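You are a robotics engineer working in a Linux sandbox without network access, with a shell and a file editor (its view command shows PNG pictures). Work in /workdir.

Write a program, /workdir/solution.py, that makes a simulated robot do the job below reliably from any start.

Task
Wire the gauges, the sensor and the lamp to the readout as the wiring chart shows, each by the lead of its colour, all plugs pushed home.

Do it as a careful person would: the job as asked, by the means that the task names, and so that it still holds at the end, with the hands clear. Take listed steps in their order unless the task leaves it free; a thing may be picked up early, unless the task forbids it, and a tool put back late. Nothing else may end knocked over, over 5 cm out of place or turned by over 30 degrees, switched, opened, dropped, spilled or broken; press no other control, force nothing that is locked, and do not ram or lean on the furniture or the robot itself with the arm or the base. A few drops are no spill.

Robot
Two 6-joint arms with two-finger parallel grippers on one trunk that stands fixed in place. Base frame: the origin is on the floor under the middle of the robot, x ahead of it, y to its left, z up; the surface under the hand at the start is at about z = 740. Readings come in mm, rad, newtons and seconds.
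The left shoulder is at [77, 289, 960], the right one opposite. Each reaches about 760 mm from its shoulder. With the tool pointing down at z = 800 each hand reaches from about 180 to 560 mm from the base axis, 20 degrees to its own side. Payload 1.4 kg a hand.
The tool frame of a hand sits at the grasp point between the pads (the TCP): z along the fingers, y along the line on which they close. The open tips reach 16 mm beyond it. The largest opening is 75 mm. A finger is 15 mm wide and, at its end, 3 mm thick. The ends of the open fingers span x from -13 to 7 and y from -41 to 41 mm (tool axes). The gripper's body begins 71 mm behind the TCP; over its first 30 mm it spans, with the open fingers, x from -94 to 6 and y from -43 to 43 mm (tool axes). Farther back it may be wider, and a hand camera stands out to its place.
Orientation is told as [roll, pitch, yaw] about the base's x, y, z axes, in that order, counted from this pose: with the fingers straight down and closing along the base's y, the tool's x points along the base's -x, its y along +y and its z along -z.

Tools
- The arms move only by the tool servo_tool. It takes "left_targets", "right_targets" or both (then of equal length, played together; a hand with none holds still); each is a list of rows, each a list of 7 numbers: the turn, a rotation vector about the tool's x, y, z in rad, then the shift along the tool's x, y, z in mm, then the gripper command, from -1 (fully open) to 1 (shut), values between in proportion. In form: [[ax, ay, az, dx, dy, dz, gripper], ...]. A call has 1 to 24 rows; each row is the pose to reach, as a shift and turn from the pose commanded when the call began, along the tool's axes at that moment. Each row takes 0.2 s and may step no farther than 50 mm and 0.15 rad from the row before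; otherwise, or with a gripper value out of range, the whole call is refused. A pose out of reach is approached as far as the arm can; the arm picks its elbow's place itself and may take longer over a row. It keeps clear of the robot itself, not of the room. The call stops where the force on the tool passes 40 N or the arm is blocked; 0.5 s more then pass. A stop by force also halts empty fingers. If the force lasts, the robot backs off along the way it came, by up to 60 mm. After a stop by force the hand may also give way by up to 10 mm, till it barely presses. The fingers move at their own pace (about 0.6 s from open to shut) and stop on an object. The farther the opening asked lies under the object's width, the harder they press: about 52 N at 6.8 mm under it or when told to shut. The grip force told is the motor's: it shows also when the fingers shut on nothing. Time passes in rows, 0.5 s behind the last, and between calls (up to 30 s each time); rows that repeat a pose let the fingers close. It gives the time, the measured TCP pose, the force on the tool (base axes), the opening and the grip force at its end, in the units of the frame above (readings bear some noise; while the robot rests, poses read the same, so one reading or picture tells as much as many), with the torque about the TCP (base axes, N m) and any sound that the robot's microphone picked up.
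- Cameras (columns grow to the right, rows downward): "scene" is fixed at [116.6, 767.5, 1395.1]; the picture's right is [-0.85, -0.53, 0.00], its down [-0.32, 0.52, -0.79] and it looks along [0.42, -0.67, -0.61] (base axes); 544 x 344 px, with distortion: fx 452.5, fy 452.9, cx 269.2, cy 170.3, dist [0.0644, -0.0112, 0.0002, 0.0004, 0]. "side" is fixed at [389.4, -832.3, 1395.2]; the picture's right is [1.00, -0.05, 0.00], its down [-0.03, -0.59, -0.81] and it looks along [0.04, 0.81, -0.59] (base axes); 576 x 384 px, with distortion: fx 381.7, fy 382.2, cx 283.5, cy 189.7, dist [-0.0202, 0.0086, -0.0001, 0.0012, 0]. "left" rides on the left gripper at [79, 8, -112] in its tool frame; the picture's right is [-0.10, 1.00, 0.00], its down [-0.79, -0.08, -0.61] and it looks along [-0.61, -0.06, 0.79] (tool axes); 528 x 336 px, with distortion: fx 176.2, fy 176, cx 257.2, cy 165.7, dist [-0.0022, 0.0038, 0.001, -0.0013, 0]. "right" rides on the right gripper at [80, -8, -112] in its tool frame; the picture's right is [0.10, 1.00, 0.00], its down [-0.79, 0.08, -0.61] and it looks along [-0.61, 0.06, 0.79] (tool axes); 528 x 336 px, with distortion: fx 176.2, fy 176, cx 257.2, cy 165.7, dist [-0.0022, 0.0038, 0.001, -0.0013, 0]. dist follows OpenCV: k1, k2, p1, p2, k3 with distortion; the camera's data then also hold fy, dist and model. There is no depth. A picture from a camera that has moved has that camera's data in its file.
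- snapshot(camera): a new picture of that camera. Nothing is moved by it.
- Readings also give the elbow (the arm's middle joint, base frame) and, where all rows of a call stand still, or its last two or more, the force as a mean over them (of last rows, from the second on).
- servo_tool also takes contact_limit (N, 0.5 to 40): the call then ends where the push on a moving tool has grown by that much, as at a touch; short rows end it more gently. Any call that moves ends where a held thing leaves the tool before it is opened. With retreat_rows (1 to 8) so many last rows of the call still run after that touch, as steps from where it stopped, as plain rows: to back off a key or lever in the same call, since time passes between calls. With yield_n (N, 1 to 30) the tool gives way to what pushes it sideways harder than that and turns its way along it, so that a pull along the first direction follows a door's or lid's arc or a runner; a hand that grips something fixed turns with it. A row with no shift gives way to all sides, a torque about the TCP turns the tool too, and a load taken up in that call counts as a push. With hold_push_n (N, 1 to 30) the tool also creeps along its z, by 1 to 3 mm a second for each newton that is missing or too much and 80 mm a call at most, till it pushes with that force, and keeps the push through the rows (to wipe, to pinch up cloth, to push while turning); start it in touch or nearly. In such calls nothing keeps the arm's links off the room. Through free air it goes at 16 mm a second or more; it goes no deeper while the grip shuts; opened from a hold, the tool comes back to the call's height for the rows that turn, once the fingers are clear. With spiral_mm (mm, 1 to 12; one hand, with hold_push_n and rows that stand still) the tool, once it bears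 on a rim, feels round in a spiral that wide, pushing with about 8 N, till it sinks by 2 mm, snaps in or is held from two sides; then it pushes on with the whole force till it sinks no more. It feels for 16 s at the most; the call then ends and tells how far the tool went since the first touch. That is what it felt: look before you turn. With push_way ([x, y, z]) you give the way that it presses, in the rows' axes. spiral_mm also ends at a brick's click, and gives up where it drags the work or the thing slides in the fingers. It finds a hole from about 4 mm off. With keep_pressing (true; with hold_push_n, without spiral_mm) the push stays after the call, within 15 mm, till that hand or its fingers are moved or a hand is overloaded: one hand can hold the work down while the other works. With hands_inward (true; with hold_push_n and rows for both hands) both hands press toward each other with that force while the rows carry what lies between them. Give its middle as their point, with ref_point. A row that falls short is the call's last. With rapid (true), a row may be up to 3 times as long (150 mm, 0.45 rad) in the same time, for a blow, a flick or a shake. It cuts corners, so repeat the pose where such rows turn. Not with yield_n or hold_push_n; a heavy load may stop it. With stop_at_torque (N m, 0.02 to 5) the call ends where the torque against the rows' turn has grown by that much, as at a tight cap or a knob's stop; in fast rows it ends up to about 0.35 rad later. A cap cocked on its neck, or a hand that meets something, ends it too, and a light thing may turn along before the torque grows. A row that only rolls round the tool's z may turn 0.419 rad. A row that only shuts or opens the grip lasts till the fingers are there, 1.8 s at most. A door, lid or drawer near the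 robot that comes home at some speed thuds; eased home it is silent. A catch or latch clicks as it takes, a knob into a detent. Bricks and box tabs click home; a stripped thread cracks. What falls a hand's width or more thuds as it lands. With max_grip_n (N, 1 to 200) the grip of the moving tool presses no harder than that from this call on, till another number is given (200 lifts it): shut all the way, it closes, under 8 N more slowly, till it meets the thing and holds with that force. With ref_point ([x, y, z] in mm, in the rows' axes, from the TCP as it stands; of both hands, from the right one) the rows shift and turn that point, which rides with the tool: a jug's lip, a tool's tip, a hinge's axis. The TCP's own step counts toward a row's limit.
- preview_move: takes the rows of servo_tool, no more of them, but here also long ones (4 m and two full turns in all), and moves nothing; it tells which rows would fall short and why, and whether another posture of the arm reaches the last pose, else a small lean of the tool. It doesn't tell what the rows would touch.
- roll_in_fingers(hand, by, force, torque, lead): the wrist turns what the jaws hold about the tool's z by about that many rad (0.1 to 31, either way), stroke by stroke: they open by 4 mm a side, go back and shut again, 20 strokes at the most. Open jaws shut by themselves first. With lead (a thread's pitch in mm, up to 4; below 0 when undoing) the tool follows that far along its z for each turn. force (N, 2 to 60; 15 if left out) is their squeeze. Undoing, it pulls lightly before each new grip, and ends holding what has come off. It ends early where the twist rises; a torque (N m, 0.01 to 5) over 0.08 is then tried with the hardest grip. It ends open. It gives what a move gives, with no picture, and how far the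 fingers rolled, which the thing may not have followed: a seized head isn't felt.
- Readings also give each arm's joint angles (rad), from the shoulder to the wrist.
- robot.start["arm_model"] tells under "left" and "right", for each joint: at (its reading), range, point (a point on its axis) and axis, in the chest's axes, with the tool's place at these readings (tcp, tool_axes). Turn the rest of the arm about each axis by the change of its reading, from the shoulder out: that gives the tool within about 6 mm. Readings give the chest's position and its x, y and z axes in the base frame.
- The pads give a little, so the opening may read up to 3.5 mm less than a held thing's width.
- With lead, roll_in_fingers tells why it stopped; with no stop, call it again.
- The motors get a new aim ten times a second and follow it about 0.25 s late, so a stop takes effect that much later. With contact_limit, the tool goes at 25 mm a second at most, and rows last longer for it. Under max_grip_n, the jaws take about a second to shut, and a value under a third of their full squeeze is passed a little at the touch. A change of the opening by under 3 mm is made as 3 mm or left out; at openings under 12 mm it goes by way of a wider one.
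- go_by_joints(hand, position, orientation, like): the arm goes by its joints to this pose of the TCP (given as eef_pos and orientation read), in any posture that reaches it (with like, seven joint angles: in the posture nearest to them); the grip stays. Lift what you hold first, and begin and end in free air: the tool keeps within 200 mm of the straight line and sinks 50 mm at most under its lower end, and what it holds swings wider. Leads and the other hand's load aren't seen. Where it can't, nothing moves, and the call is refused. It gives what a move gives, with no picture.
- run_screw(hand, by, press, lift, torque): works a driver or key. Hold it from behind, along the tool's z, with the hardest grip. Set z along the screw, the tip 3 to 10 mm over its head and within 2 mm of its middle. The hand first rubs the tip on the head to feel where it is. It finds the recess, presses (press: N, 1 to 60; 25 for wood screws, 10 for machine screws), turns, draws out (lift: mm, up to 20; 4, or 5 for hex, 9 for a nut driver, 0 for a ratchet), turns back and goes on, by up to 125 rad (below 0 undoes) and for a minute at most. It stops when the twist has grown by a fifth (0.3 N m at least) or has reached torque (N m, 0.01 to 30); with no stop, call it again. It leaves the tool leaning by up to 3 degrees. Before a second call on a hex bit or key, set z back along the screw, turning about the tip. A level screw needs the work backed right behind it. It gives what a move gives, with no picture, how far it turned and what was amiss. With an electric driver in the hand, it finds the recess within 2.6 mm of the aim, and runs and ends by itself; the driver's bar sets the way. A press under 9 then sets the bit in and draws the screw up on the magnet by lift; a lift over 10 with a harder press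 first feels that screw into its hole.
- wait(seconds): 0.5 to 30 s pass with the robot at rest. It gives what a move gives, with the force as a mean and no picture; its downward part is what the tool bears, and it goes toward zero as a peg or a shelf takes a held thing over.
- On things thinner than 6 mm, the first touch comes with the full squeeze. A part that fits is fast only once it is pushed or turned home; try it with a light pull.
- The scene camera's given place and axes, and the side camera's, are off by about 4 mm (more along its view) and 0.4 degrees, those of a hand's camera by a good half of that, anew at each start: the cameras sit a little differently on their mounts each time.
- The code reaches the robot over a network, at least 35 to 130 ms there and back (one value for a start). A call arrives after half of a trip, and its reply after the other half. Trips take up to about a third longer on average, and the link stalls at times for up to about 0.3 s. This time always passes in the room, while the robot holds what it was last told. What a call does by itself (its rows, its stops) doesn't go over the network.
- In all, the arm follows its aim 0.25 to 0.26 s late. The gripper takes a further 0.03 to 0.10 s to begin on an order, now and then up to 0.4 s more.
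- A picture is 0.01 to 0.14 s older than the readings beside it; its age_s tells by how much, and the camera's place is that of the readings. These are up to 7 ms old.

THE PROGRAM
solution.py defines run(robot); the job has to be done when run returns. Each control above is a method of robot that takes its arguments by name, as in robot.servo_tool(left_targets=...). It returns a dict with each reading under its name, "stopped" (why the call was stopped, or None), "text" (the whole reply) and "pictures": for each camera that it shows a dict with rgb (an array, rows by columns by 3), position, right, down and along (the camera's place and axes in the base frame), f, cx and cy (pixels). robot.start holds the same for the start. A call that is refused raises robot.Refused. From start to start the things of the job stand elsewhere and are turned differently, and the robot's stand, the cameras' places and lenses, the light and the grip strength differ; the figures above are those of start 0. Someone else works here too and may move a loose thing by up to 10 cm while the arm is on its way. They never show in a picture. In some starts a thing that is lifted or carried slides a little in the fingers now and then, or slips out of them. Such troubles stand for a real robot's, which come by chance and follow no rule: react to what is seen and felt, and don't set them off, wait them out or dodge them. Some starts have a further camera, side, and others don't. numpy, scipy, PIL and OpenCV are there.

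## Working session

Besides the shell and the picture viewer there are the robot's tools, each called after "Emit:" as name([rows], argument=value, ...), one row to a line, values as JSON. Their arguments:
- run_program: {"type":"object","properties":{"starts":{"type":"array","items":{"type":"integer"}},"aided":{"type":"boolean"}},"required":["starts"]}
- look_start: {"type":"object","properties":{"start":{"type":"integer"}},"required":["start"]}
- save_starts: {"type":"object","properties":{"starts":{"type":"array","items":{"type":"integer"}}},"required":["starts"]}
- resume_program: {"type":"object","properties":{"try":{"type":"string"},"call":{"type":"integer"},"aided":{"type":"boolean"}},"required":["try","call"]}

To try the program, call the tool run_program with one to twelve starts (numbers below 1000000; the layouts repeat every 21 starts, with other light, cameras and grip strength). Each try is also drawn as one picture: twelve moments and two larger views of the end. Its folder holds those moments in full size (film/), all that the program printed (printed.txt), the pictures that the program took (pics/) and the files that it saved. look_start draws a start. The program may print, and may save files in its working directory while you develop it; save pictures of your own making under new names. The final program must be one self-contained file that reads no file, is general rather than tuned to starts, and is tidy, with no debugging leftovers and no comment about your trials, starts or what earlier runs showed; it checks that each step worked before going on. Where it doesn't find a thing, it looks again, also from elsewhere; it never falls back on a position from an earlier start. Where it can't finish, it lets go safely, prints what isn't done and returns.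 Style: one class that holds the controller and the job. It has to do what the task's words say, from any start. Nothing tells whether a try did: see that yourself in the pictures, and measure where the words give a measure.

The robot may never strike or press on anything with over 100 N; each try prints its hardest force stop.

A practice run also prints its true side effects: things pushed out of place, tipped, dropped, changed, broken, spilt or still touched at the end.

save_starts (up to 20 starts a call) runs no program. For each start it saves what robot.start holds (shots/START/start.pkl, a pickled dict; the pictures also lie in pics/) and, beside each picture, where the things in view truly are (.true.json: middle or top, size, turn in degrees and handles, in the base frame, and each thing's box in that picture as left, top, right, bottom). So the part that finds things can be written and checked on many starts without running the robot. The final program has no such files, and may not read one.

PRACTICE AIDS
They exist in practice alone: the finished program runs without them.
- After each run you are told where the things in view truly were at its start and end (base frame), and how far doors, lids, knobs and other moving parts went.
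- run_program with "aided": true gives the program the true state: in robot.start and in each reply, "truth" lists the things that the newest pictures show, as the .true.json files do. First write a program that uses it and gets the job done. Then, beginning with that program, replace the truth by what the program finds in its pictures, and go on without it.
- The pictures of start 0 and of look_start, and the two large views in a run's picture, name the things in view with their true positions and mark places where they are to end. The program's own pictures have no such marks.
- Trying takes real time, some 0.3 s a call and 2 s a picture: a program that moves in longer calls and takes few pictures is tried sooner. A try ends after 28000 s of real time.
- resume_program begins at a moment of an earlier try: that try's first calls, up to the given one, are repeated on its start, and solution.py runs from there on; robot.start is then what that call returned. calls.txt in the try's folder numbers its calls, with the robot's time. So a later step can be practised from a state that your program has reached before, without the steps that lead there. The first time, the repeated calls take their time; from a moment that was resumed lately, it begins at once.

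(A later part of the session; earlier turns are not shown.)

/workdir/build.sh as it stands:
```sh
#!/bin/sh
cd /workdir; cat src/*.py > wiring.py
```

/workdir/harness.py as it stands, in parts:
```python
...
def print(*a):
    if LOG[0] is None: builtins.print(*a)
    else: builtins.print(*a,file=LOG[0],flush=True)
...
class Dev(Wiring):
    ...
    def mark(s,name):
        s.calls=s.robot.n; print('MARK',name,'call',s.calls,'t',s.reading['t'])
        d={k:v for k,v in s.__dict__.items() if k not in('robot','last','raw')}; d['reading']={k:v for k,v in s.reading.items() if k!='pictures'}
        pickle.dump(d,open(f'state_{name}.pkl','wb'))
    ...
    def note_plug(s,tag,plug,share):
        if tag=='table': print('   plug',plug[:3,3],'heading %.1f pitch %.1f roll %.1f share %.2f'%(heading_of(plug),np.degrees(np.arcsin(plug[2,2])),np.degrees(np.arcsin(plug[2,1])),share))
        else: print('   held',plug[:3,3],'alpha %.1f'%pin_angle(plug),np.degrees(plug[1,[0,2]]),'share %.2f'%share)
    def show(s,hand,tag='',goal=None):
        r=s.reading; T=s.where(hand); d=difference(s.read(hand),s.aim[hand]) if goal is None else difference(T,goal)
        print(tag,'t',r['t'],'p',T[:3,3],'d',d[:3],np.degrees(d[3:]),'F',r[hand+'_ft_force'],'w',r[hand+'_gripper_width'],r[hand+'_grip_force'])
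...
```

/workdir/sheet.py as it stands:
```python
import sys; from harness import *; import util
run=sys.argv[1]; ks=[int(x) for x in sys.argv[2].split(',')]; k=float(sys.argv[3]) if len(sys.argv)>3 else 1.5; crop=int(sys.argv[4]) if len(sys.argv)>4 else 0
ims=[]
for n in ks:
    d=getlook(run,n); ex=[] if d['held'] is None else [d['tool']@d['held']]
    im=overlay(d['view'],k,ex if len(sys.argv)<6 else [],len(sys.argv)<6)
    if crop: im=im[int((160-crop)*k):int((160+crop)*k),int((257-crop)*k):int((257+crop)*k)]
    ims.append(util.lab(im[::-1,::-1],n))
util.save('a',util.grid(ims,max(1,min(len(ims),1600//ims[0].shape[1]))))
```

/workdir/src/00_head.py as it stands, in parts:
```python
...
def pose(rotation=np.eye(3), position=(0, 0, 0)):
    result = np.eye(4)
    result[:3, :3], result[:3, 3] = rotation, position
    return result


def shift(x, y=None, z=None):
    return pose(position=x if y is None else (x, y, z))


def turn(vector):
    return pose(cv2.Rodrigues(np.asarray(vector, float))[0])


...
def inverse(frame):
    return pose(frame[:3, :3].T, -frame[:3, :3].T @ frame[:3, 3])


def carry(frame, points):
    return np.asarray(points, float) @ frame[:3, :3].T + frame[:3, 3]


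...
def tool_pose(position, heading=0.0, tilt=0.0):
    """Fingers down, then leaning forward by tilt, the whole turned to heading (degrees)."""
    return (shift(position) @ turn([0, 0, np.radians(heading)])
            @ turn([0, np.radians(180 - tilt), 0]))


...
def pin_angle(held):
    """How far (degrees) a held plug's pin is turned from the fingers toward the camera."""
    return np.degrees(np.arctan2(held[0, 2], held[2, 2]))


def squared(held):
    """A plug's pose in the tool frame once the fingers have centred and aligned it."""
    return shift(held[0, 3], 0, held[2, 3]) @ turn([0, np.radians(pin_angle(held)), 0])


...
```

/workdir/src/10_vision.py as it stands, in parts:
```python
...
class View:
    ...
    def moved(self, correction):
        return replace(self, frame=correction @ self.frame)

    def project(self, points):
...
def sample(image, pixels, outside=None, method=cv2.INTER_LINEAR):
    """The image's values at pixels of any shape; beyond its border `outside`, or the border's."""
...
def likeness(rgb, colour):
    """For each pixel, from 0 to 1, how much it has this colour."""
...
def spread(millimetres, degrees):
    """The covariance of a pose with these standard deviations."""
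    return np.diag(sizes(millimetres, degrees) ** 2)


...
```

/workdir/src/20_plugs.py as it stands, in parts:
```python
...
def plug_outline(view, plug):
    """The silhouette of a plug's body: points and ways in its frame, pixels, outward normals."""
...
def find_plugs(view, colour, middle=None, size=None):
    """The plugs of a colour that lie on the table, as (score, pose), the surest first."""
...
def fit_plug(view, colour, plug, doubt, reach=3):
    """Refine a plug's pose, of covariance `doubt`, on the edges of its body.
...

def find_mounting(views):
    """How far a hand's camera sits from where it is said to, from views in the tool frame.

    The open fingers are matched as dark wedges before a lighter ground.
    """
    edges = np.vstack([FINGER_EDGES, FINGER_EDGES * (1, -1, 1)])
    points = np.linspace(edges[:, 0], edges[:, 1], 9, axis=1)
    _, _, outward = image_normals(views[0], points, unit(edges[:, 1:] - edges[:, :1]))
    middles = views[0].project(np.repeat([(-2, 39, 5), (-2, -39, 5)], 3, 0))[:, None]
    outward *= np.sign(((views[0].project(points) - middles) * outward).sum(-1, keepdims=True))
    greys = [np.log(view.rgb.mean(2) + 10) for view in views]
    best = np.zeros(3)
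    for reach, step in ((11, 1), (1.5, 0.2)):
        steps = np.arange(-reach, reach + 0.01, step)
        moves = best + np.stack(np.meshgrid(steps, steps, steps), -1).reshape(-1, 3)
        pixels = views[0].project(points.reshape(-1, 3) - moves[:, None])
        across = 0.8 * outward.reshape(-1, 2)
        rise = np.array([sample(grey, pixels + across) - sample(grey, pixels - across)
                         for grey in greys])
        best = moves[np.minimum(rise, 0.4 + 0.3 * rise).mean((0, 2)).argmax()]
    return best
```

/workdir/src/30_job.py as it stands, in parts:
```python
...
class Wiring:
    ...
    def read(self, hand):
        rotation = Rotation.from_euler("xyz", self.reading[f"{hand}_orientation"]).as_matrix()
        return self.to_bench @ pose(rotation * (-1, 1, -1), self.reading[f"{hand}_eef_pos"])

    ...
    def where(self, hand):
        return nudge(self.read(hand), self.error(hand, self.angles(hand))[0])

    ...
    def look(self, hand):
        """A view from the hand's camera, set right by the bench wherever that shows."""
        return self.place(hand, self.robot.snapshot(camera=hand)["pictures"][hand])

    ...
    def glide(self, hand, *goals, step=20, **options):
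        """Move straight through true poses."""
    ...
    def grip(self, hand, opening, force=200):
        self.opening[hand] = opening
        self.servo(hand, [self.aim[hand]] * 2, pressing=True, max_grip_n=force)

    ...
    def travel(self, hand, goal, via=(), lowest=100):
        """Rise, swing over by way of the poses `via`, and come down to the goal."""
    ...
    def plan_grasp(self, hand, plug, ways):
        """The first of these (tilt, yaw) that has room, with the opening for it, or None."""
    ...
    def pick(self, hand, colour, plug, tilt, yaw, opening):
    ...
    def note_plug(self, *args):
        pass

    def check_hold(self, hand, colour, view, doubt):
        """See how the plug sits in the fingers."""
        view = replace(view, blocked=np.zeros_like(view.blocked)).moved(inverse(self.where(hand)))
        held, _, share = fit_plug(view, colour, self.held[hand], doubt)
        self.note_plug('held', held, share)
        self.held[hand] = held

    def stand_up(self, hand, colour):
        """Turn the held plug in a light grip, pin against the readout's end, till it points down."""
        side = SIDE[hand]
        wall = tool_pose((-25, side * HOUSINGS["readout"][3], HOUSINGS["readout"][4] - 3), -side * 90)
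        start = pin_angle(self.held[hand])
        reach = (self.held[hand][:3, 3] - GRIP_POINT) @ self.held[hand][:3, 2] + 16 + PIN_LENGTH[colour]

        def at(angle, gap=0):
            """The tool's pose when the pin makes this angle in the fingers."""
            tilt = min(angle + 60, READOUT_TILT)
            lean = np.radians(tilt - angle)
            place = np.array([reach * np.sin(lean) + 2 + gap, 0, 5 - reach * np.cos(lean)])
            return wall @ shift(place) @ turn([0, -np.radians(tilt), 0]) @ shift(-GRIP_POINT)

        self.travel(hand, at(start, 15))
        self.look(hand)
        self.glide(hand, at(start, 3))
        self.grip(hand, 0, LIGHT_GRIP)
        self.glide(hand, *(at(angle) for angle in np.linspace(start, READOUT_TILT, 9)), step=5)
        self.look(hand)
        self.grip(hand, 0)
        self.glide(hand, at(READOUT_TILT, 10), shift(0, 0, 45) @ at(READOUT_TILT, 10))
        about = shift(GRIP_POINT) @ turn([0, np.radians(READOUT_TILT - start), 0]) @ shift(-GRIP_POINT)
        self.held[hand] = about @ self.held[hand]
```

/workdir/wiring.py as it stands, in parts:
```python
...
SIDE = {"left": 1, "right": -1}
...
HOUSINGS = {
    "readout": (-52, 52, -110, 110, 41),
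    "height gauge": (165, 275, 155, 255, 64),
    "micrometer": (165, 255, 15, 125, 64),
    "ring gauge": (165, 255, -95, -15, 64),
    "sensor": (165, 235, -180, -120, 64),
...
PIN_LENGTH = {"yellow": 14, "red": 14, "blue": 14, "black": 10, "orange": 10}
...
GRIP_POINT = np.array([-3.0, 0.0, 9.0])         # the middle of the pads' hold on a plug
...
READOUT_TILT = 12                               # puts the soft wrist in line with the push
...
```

```bash
cd /workdir && python - <<'E'
s=open('src/20_plugs.py').read()
s=s.replace('''def find_mounting''','''def find_held(view, colour, held, millimetres, degrees):
    """Search round `held` for the plug between the fingers, in a view in the tool frame.

    Gives a score from 0 to 1 and the plug's pose.
    """
    tint, dark = (likeness(view.rgb, c).astype(np.float32) for c in (colour, "black"))
    steps = np.arange(-3 * millimetres, 3 * millimetres + 0.01, 1.0)
    moves = np.stack(np.meshgrid(steps, [0], steps), -1).reshape(-1, 1, 3)
    best = (-np.inf, 0, held)
    for angle in np.arange(-3 * degrees, 3 * degrees + 0.01, 3.0):
        plug = shift(GRIP_POINT) @ turn([0, np.radians(angle), 0]) @ shift(-GRIP_POINT) @ held
        points, _, _, outward = plug_outline(view, plug)
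        rim = view.project(carry(plug, points) + moves)
        edge = sample(tint, rim - 1.2 * outward) - sample(tint, rim + 1.2 * outward)
        boot = view.project(carry(plug, [(0, 0, z) for z in (-18, -21, -24)]) + moves)
        score = 0.85 * edge.mean(1) + 0.15 * sample(dark, boot).mean(1)
        cost = 0.004 * ((angle / degrees) ** 2 + (moves[:, 0] ** 2).sum(1) / millimetres ** 2)
        k = (score - cost).argmax()
        best = max(best, (score[k] - cost[k], score[k], shift(moves[k, 0]) @ plug),
                   key=lambda entry: entry[0])
    return best[1:]


def find_mounting''')
open('src/20_plugs.py','w').write(s)
s=open('src/30_job.py').read()
a=s.index('    def check_hold'); b=s.index('    def stand_up')
s=s[:a]+'''    def check_hold(self, hand, colour, view, millimetres=1.5, degrees=3):
        """See how the plug sits in the fingers, where it may have slid and turned by so much."""
        view = replace(view, blocked=np.zeros_like(view.blocked)).moved(inverse(self.where(hand)))
        score, held = find_held(view, colour, squared(self.held[hand]), millimetres, degrees)
        held, _, share = fit_plug(view, colour, held, spread((1.5, 0.7, 1.5), (0.5, 3, 0.5)), 2)
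        self.note_plug('held %.2f' % score, held, share)
        self.held[hand] = held

'''+s[b:]
open('src/30_job.py','w').write(s)
s=open('harness.py').read()
s=s.replace("print('   held',plug","print('  ',tag,plug")
open('harness.py','w').write(s)
E
./build.sh
cat > solution.py <<'E'
import sys; sys.path.insert(0,'/workdir')
from harness import *
def run(robot):
    j=Dev(robot); h=hand='left'; c=colour='red'
    j.look(h)
    j.travel(h,tool_pose((90,300,170),-20,15)); v=j.look(h)
    P=[p for _,p in find_plugs(v,c)]; plug=min(P,key=lambda p:p[0,3])
    j.pick(h,c,plug,*j.plan_grasp(h,plug,[(40,0)])); j.check_hold(h,c,j.look(h))
    j.mark('picked'); self=j
    side = SIDE[hand]
    wall = tool_pose((-25, side * HOUSINGS["readout"][3], HOUSINGS["readout"][4] - 3), -side * 90)
    start = pin_angle(self.held[hand])
    reach = (self.held[hand][:3, 3] - GRIP_POINT) @ self.held[hand][:3, 2] + 16 + PIN_LENGTH[colour]; print('reach',reach)
    def at(angle, gap=0):
        tilt = min(angle + 60, READOUT_TILT)
        lean = np.radians(tilt - angle)
        place = np.array([reach * np.sin(lean) + 2 + gap, 0, 5 - reach * np.cos(lean)])
        return wall @ shift(place) @ turn([0, -np.radians(tilt), 0]) @ shift(-GRIP_POINT)
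    self.travel(hand, at(start, 15)); self.look(hand); self.glide(hand, at(start, 3)); j.mark('wall')
    self.grip(hand, 0, 5); j.show(h,'light'); j.check_hold(h,c,j.look(h),2,8)
    for a in np.linspace(start,12,7)[1:]:
        j.glide(h,at(a),step=5,pressing=True); j.show(h,'a %.0f'%a,at(a)); j.check_hold(h,c,j.look(h),2,8)
E
```

```text
(no output)
```

Emit:
run_program(starts=[0])

```text
start 0: the program ran to its end; ended at 31 s after 29 calls; force stops 0; side effects: wire red lead b is still touched; picture: runs/013_start0/film.png
truly, at the start (base frame, mm): yellow lead middle [444.0, 311.0, 743.0]; yellow plug middle [428.0, 198.0, 748.0], turned 58.0 degrees; yellow plug middle [358.0, 237.0, 748.0], turned 76.0 degrees; red lead middle [514.0, 450.0, 743.0]; red plug middle [587.0, 363.0, 748.0], turned 105.0 degrees; red plug middle [512.0, 336.0, 748.0], turned 125.0 degrees; blue lead middle [457.0, -418.0, 744.0]; blue plug middle [495.0, -312.0, 748.0], turned 138.0 degrees; blue plug middle [417.0, -312.0, 748.0], turned -90.0 degrees; black lead middle [597.0, -425.0, 743.0]; black plug middle [624.0, -317.0, 748.0], turned 95.0 degrees; black plug middle [545.0, -327.0, 748.0], turned 89.0 degrees; orange lead middle [420.0, -273.0, 743.0]; orange plug middle [489.0, -186.0, 748.0], turned 74.0 degrees; orange plug middle [413.0, -162.0, 748.0], turned 79.0 degrees
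truly, at the end (base frame, mm): yellow lead middle [451.0, 315.0, 743.0]; yellow plug middle [437.0, 209.0, 748.0], turned -106.0 degrees; yellow plug middle [358.0, 237.0, 748.0], turned 54.0 degrees; red lead middle [366.0, 280.0, 781.0]; red plug middle [515.0, 306.0, 749.0], turned 78.0 degrees; red plug middle [325.0, 138.0, 804.0], turned -91.0 degrees; blue lead middle [457.0, -418.0, 744.0]; blue plug middle [495.0, -312.0, 748.0], turned 138.0 degrees; blue plug middle [417.0, -312.0, 748.0], turned -90.0 degrees; black lead middle [597.0, -425.0, 743.0]; black plug middle [624.0, -317.0, 748.0], turned 95.0 degrees; black plug middle [545.0, -327.0, 748.0], turned 89.0 degrees; orange lead middle [420.0, -273.0, 743.0]; orange plug middle [489.0, -186.0, 748.0], turned 74.0 degrees; orange plug middle [413.0, -162.0, 748.0], turned 79.0 degrees
```

```bash
cd /workdir && cat runs/013_start0/log.txt; python sheet.py 013 7,8,9,10,11,13 6 42 x
```

```text
  look 1 left call 1 backing 237 corr [-0.96  7.11  2.27] [-0.04 -0.8   1.98]
  look 2 left call 3 backing 186 corr [1.9  1.42 0.03] [-0.09 -0.07  0.25]
  look 3 left call 5 backing 73 corr [ 0.68 -1.69 -0.97] [ 0.1   0.14 -0.33]
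   plug [160.5  305.27   6.7 ] heading -71.0 pitch -0.6 roll -1.9 share 0.75
  look 4 left call 7 backing 61 corr [0.16 0.65 0.46] [-0.08 -0.08  0.06]
   plug [160.91 305.     6.98] heading -71.0 pitch 0.7 roll -3.0 share 0.93
  look 5 left call 12 backing 57 corr [-0.29  0.04 -0.86] [0.01 0.14 0.01]
   held 0.33 [-6.59 -1.35  8.67] alpha -42.1 [-0.02 -0.08] share 0.54
MARK picked call 12 t 16.0
reach 32.16734465619277
  look 6 left call 14 backing 141 corr [-3.1   2.22  0.99] [-0.07 -0.37  0.08]
MARK wall call 15 t 20.9
light t 22.0 p [-24.39 146.08  58.89] d [ 0.  -0.1  0.1] [-0.11  0.    0.  ] F [1.9, 0.0, -0.5] w 15.7 9.0
  look 7 left call 17 backing 135 corr [ 0.01  0.91 -0.23] [ 0.05 -0.05  0.14]
   held 0.76 [-2.36 -0.72 11.62] alpha -31.2 [0.05 0.06] share 0.79
a -33 t 23.5 p [-25.87 142.91  63.15] d [-0.87  3.31 -0.73] [0.92 0.19 0.05] F [-0.7, 0.3, -0.5] w 15.7 9.0
  look 8 left call 19 backing 140 corr [ 0.03  1.04 -0.02] [0.12 0.07 0.08]
   held 0.70 [-0.35 -0.39  7.82] alpha -30.4 [ 0.04 -0.11] share 0.71
a -24 t 25.0 p [-24.36 137.74  66.67] d [ 0.64  1.98 -0.5 ] [0.11 0.06 0.03] F [0.4, -0.5, -0.1] w 15.7 8.7
  look 9 left call 21 backing 144 corr [-0.1  -0.5  -0.15] [-0.04 -0.05 -0.06]
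   held 0.67 [ 0.97 -0.19  6.25] alpha -30.4 [-0.01 -0.06] share 0.64
a -15 t 26.4 p [-24.36 133.56  69.12] d [ 0.64  2.11 -0.7 ] [ 0.01 -0.06 -0.  ] F [-0.3, 0.5, -0.4] w 15.7 8.4
  look 10 left call 23 backing 147 corr [ 0.15  0.31 -0.18] [-0.08 -0.05 -0.01]
   held 0.69 [-2.8  -0.22  4.03] alpha -46.6 [ 0.03 -0.05] share 0.39
a -6 t 27.8 p [-25.02 128.11  71.73] d [-0.02  1.34 -0.03] [-0.04 -0.09 -0.09] F [0.2, -0.8, 0.0] w 15.7 9.0
  look 11 left call 25 backing 143 corr [ 0.   -0.56  0.02] [-0.02  0.02 -0.05]
   held 0.67 [-2.94 -0.45  4.8 ] alpha -47.4 [ 0.02 -0.13] share 0.46
a 3 t 29.2 p [-24.84 121.62  72.97] d [ 0.16 -0.24  0.02] [-0.19 -0.13 -0.14] F [0.3, 1.7, 0.0] w 15.7 9.4
  look 12 left call 27 backing 161 corr [ 0.   -0.34  0.15] [ 0.02 -0.09  0.04]
   held 0.69 [-2.65 -0.15  5.4 ] alpha -47.3 [ 0.02 -0.1 ] share 0.43
a 12 t 30.6 p [-25.88 116.81  73.29] d [-0.88  0.   -0.06] [-0.21 -0.2  -0.13] F [-0.9, -0.4, 0.2] w 15.7 9.2
  look 13 left call 29 backing 162 corr [-0.08  0.06 -0.04] [-0.02  0.06 -0.  ]
   held 0.72 [-2.96 -0.28  5.34] alpha -47.6 [ 0.   -0.21] share 0.57
```

View /workdir/v/a.png

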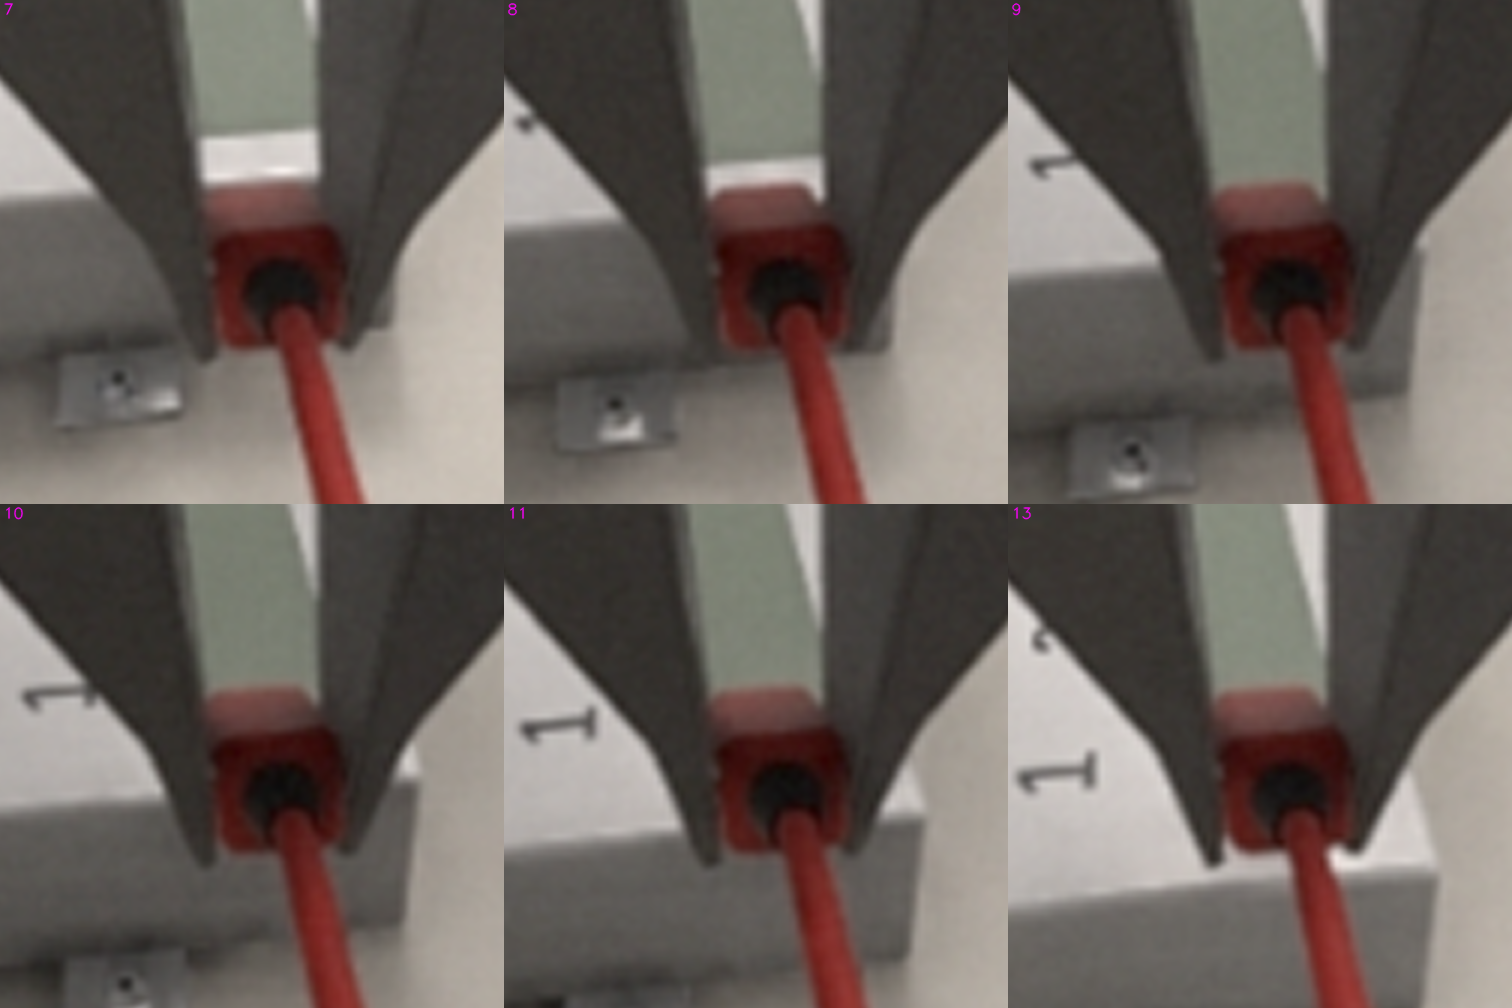

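```bash
cd /workdir && ls && cat src/00_head.py
```

```text
Cs.pkl
O.pkl
__pycache__
ba.py
build.sh
cam.py
dev.py
fitrig.py
handfit.py
harness.py
kin.py
pics
replay.py
rig.pkl
runs
sheet.py
shots
show.py
solution.py
src
start0
t1.py
t10.py
t11.py
t12.py
t13.py
t14.py
t15.py
t16.py
t2.py
t3.py
t4.py
t5.py
t6.py
t7.out
t7.py
t8.py
t9.py
util.py
v
wiring.py
"""Wire the gauges, the sensor and the lamp to the readout.

All planning is done in the bench frame: its origin is on the table under the middle of the
readout, x points at the instruments and z up.  Lengths are in mm, poses are 4 x 4 matrices.
A plug's frame sits in the middle of its body, with z along the pin and y across the fingers.
"""
from dataclasses import dataclass, replace

import cv2
import numpy as np
from scipy.spatial.transform import Rotation

HANDS = ("left", "right")
SIDE = {"left": 1, "right": -1}
JOINTS = [0, 1, 3, 4, 5, 6]                     # the readings carry one dummy joint
STIFFNESS = np.array([330e3, 400e3, 300e3, 16e3, 15e3, 15e3])      # N mm / rad
TABLE_HEIGHT = 740.0
FULL_OPENING = 75.0

# Housings as x0, x1, y0, y1, height.
HOUSINGS = {
    "readout": (-52, 52, -110, 110, 41),
    "height gauge": (165, 275, 155, 255, 64),
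    "micrometer": (165, 255, 15, 125, 64),
    "ring gauge": (165, 255, -95, -15, 64),
    "sensor": (165, 235, -180, -120, 64),
    "lamp": (165, 235, -265, -205, 64),
}
HOUSING_ROUNDING = 3.0
DISPLAY = (-42, -14, -22, 98)
# What stands on the housings, and the room that the chart takes.
FITTINGS = ((205, 268, 175, 235, 200), (205, 245, -15, 118, 112), (200, 252, -82, -28, 86),
            (202, 226, -176, -124, 110), (190, 236, -258, -212, 184))
CHART_ROOM = (310, 600, -215, 345, 330)
TABLE = (-105, 595, -600, 600)
SHELF = (-200, 162, -440, 440, 800, 875)        # the robot's own, in the base frame

DEVICE_SOCKETS = {name: (165, (box[2] + box[3]) / 2, 34)
                  for name, box in HOUSINGS.items() if name != "readout"}
READOUT_SOCKETS = {name: (30, y, 41)
                   for name, y in zip(("1", "2", "3", "TRIG", "OUT"), (80, 40, 0, -40, -80))}
SOCKETS = {**DEVICE_SOCKETS, **READOUT_SOCKETS}
WIDE_SOCKETS = ("sensor", "lamp", "TRIG", "OUT")

# The wiring chart, from the middle of the bench outward so that no lead has to pass under another.
WIRING = (("red", "micrometer", "3"), ("blue", "ring gauge", "1"), ("yellow", "height gauge", "2"),
          ("black", "sensor", "TRIG"), ("orange", "lamp", "OUT"))

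HUES = {"red": 2, "orange": 24.5, "yellow": 48, "blue": 221, "green": 135}
PIN_LENGTH = {"yellow": 14, "red": 14, "blue": 14, "black": 10, "orange": 10}
PLUG_HALF = np.array([8.0, 8.0, 16.0])
PLUG_ROUNDING = 3.0
FINGERTIPS = np.array([(5.5, 0, 16), (-6, 0, 16)])      # the corners of the fingers' ends
GRIP_POINT = np.array([-3.0, 0.0, 9.0])         # the middle of the pads' hold on a plug
DEVICE_TILT = 40                                # keeps the gripper off the instruments' fittings
HOVER = 65
LIGHT_GRIP = 5
READOUT_TILT = 12                               # puts the soft wrist in line with the push
# Stretches of an open finger's outline as its camera sees it.
FINGER_EDGES = np.array([[(-21.2, 37.5, -3.7), (-7.5, 37.5, 12.9)],
                         [(-5, 37.5, 15.3), (3, 37.5, 16)], [(5, 41.2, 14), (5, 44.9, -6)]])


class Trouble(Exception):
    """A step did not work out; the job may try it again."""


# ---------------------------------------------------------------- geometry

def pose(rotation=np.eye(3), position=(0, 0, 0)):
    result = np.eye(4)
    result[:3, :3], result[:3, 3] = rotation, position
    return result


def shift(x, y=None, z=None):
    return pose(position=x if y is None else (x, y, z))


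def turn(vector):
    return pose(cv2.Rodrigues(np.asarray(vector, float))[0])


def screw(twist):
    """The pose for a shift (mm) and a rotation vector (rad), given as six numbers."""
    return shift(twist[:3]) @ turn(twist[3:])


def twist_of(frame):
    return np.r_[frame[:3, 3], cv2.Rodrigues(frame[:3, :3])[0].ravel()]


def inverse(frame):
    return pose(frame[:3, :3].T, -frame[:3, :3].T @ frame[:3, 3])


def carry(frame, points):
    return np.asarray(points, float) @ frame[:3, :3].T + frame[:3, 3]


def unit(vectors):
    return vectors / (np.linalg.norm(vectors, axis=-1, keepdims=True) + 1e-12)


def nearest_rotation(matrix):
    u, _, vt = np.linalg.svd(np.asarray(matrix, float))
    return u @ vt


def tool_pose(position, heading=0.0, tilt=0.0):
    """Fingers down, then leaning forward by tilt, the whole turned to heading (degrees)."""
    return (shift(position) @ turn([0, 0, np.radians(heading)])
            @ turn([0, np.radians(180 - tilt), 0]))


def lying_plug(x, y, heading):
    return tool_pose((x, y, PLUG_HALF[0]), heading, 90)


def heading_of(frame):
    return np.degrees(np.arctan2(-frame[0, 1], frame[1, 1]))


def sizes(millimetres, degrees):
    """Six numbers to scale a twist by, from one or three lengths and one or three angles."""
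    return np.r_[np.ones(3) * millimetres, np.radians(np.ones(3) * degrees)]


def nudge(frame, twist):
    """The frame shifted, and turned about its own origin, in the outer axes."""
    return pose(turn(twist[3:])[:3, :3] @ frame[:3, :3], frame[:3, 3] + twist[:3])


def difference(frame, other):
    """The nudge that takes `other` to `frame`."""
    return np.r_[frame[:3, 3] - other[:3, 3], twist_of(frame @ inverse(other))[3:]]


def between(start, end, millimetres, radians):
    """Poses on the straight way to `end`, no farther apart than this."""
    way = difference(end, start)
    count = int(max(np.linalg.norm(way[:3]) / millimetres, np.linalg.norm(way[3:]) / radians)) + 1
    return [nudge(start, way * k / count) for k in range(1, count + 1)]


def pin_angle(held):
    """How far (degrees) a held plug's pin is turned from the fingers toward the camera."""
    return np.degrees(np.arctan2(held[0, 2], held[2, 2]))


def squared(held):
    """A plug's pose in the tool frame once the fingers have centred and aligned it."""
    return shift(held[0, 3], 0, held[2, 3]) @ turn([0, np.radians(pin_angle(held)), 0])


def box_limits(boxes, floor=0):
    """Lower and upper corners of boxes that stand on the table, or at this height."""
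    boxes = np.array(list(boxes), float)
    return np.c_[boxes[:, [0, 2]], np.full(len(boxes), floor)], boxes[:, [1, 3, 4]]


def box_distance(points, low, high):
    """From each point to the nearest box; below zero inside one."""
    gap = np.maximum(low - points[..., None, :], points[..., None, :] - high)
    return (np.linalg.norm(np.maximum(gap, 0), axis=-1) + np.minimum(gap.max(-1), 0)).min(-1)


def hidden(points, eye, low, high):
    """Which points lie behind or inside one of the boxes, seen from the eye."""
    way = (eye - points)[..., None, :] + 1e-9
    a, b = (low - points[..., None, :]) / way, (high - points[..., None, :]) / way
    enter, leave = np.minimum(a, b).max(-1), np.maximum(a, b).min(-1)
    return ((leave > np.maximum(enter, 0)) & (enter < 1)).any(-1)


def box_outline(centre, half, rounding, eye, spacing):
    """Points and directions on the edges that the eye sees of a rounded box.

    The third result tells which of them are on its silhouette.
    """
    points, ways, outer = [], [], []
    for axis in range(3):
        a, b = (axis + 1) % 3, (axis + 2) % 3
        reach = half[axis] - rounding - 0.5
        steps = np.linspace(-reach, reach, max(3, int(2 * reach / spacing)))
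        for sign_a, sign_b in ((1, 1), (1, -1), (-1, 1), (-1, -1)):
            out = np.zeros(3)
            out[a], out[b] = sign_a, sign_b
            core = centre + out * (half - rounding)
            facing = (eye - core) * out
            seen = int(facing[a] > rounding) + int(facing[b] > rounding)
            if not seen:
                continue
            way = np.eye(3)[axis]
            normal = unit(out if seen == 2 else np.cross(way, eye - core))
            normal = normal * np.sign(normal @ out)
            points += [core + rounding * normal + s * way for s in steps]
            ways += [way] * len(steps)
            outer += [seen == 1] * len(steps)
    return np.array(points), np.array(ways), np.array(outer)


def hand_spheres(opening):
    """Spheres (x, y, z, radius) that wrap the gripper and its camera, in the tool frame."""
    gap = opening / 2
    finger = [(2, 1.5, 13, 3.5), (-4, 1.5, 13, 3.5), (1, 3, 2, 6), (-12, 3, 1, 6), (-3, 6, -16, 10),
              (-23, 5, -16, 9), (-8, 10, -42, 15), (-42, 9, -38, 13), (-66, 8, -50, 10),
              (-87, 6, -58, 8)]
    fingers = [(x, side * (gap + y), z, r) for x, y, z, r in finger for side in (1, -1)]
    body = [(x, y, -76, 16) for x in (-10, -44, -78) for y in (-30, 0, 30)]
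    body += [(-44, 0, z, 33) for z in (-105, -140, -175)]
    camera = [(x, 0, -120, 8) for x in (5, 25, 45, 62)] + [(86, 0, -120, 21)]
    return np.array(fingers + body + camera, float)


@dataclass
class Chain:
    """An arm's joints, as axes in space at the angles `rest`."""

    rest: np.ndarray
    limits: np.ndarray
    points: np.ndarray
    axes: np.ndarray
    tool: np.ndarray

    @classmethod
    def of(cls, model, chest):
        rest, limits, points, axes = (np.array(model[key], float)[JOINTS]
                                      for key in ("at", "range", "point", "axis"))
        tool = pose(nearest_rotation(np.transpose(model["tool_axes"])), model["tcp"])
        return cls(rest, limits, carry(chest, points), unit(axes) @ chest[:3, :3].T, chest @ tool)

    def links(self, angles):
        """The tool's pose, and each joint's point and axis."""
        frame, points, axes = np.eye(4), [], []
        for point, axis, angle in zip(self.points, self.axes, angles - self.rest):
            points.append(frame[:3, :3] @ point + frame[:3, 3])
            axes.append(frame[:3, :3] @ axis)
            rotation = cv2.Rodrigues(axis * angle)[0]
            frame = frame @ pose(rotation, point - rotation @ point)
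        return frame @ self.tool, np.array(points), np.array(axes)

    def jacobian(self, angles):
        tool, points, axes = self.links(angles)
        return tool, np.vstack([np.cross(axes, tool[:3, 3] - points).T, axes.T])

    def solve(self, goal, seed=None):
        """Joint angles for a tool pose, or None if the arm cannot take it."""
        if seed is None:
            offset = goal[:3, 3] - self.points[0]
            azimuth = np.arctan2(offset[1], offset[0])
            roll = (np.radians(heading_of(goal)) - azimuth + np.pi) % (2 * np.pi) - np.pi
            seed = np.array([azimuth * self.axes[0, 2], 0.7, 1.5, 0.5, np.pi / 2,
                             -np.clip(roll, -1.6, 1.6) * self.axes[0, 2]])
        weights = np.array([1, 1, 1, 200, 200, 200.0])
        angles = seed
        for _ in range(25):
            tool, jacobian = self.jacobian(angles)
            error = weights * difference(goal, tool)
            if np.abs(error).max() < 0.05:
                return angles
            jacobian = jacobian * weights[:, None]
            step = np.linalg.solve(jacobian.T @ jacobian + 25 * np.eye(6), jacobian.T @ error)
            angles = np.clip(angles + step * min(1, 0.5 / np.abs(step).max()), *self.limits.T)
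        return None

    def slack(self, angles):
        """How far (degrees) the nearest joint is from its stop."""
        return np.degrees(np.minimum(angles - self.limits[:, 0], self.limits[:, 1] - angles).min())

    def spheres(self, angles, opening):
        """Spheres round the hand, then the wrist and the forearm."""
        tool, points, axes = self.links(angles)
        hand = hand_spheres(opening)
        hand[:, :3] = carry(tool, hand[:, :3])
        arm = [(*(points[4] + 25 * axes[4]), 38), (*(points[3] + points[4]) / 2, 38)]
        arm += [(*(points[3] + s * (points[2] - points[3])), 42) for s in np.linspace(0, 1, 6)]
        return np.vstack([hand, arm])
```

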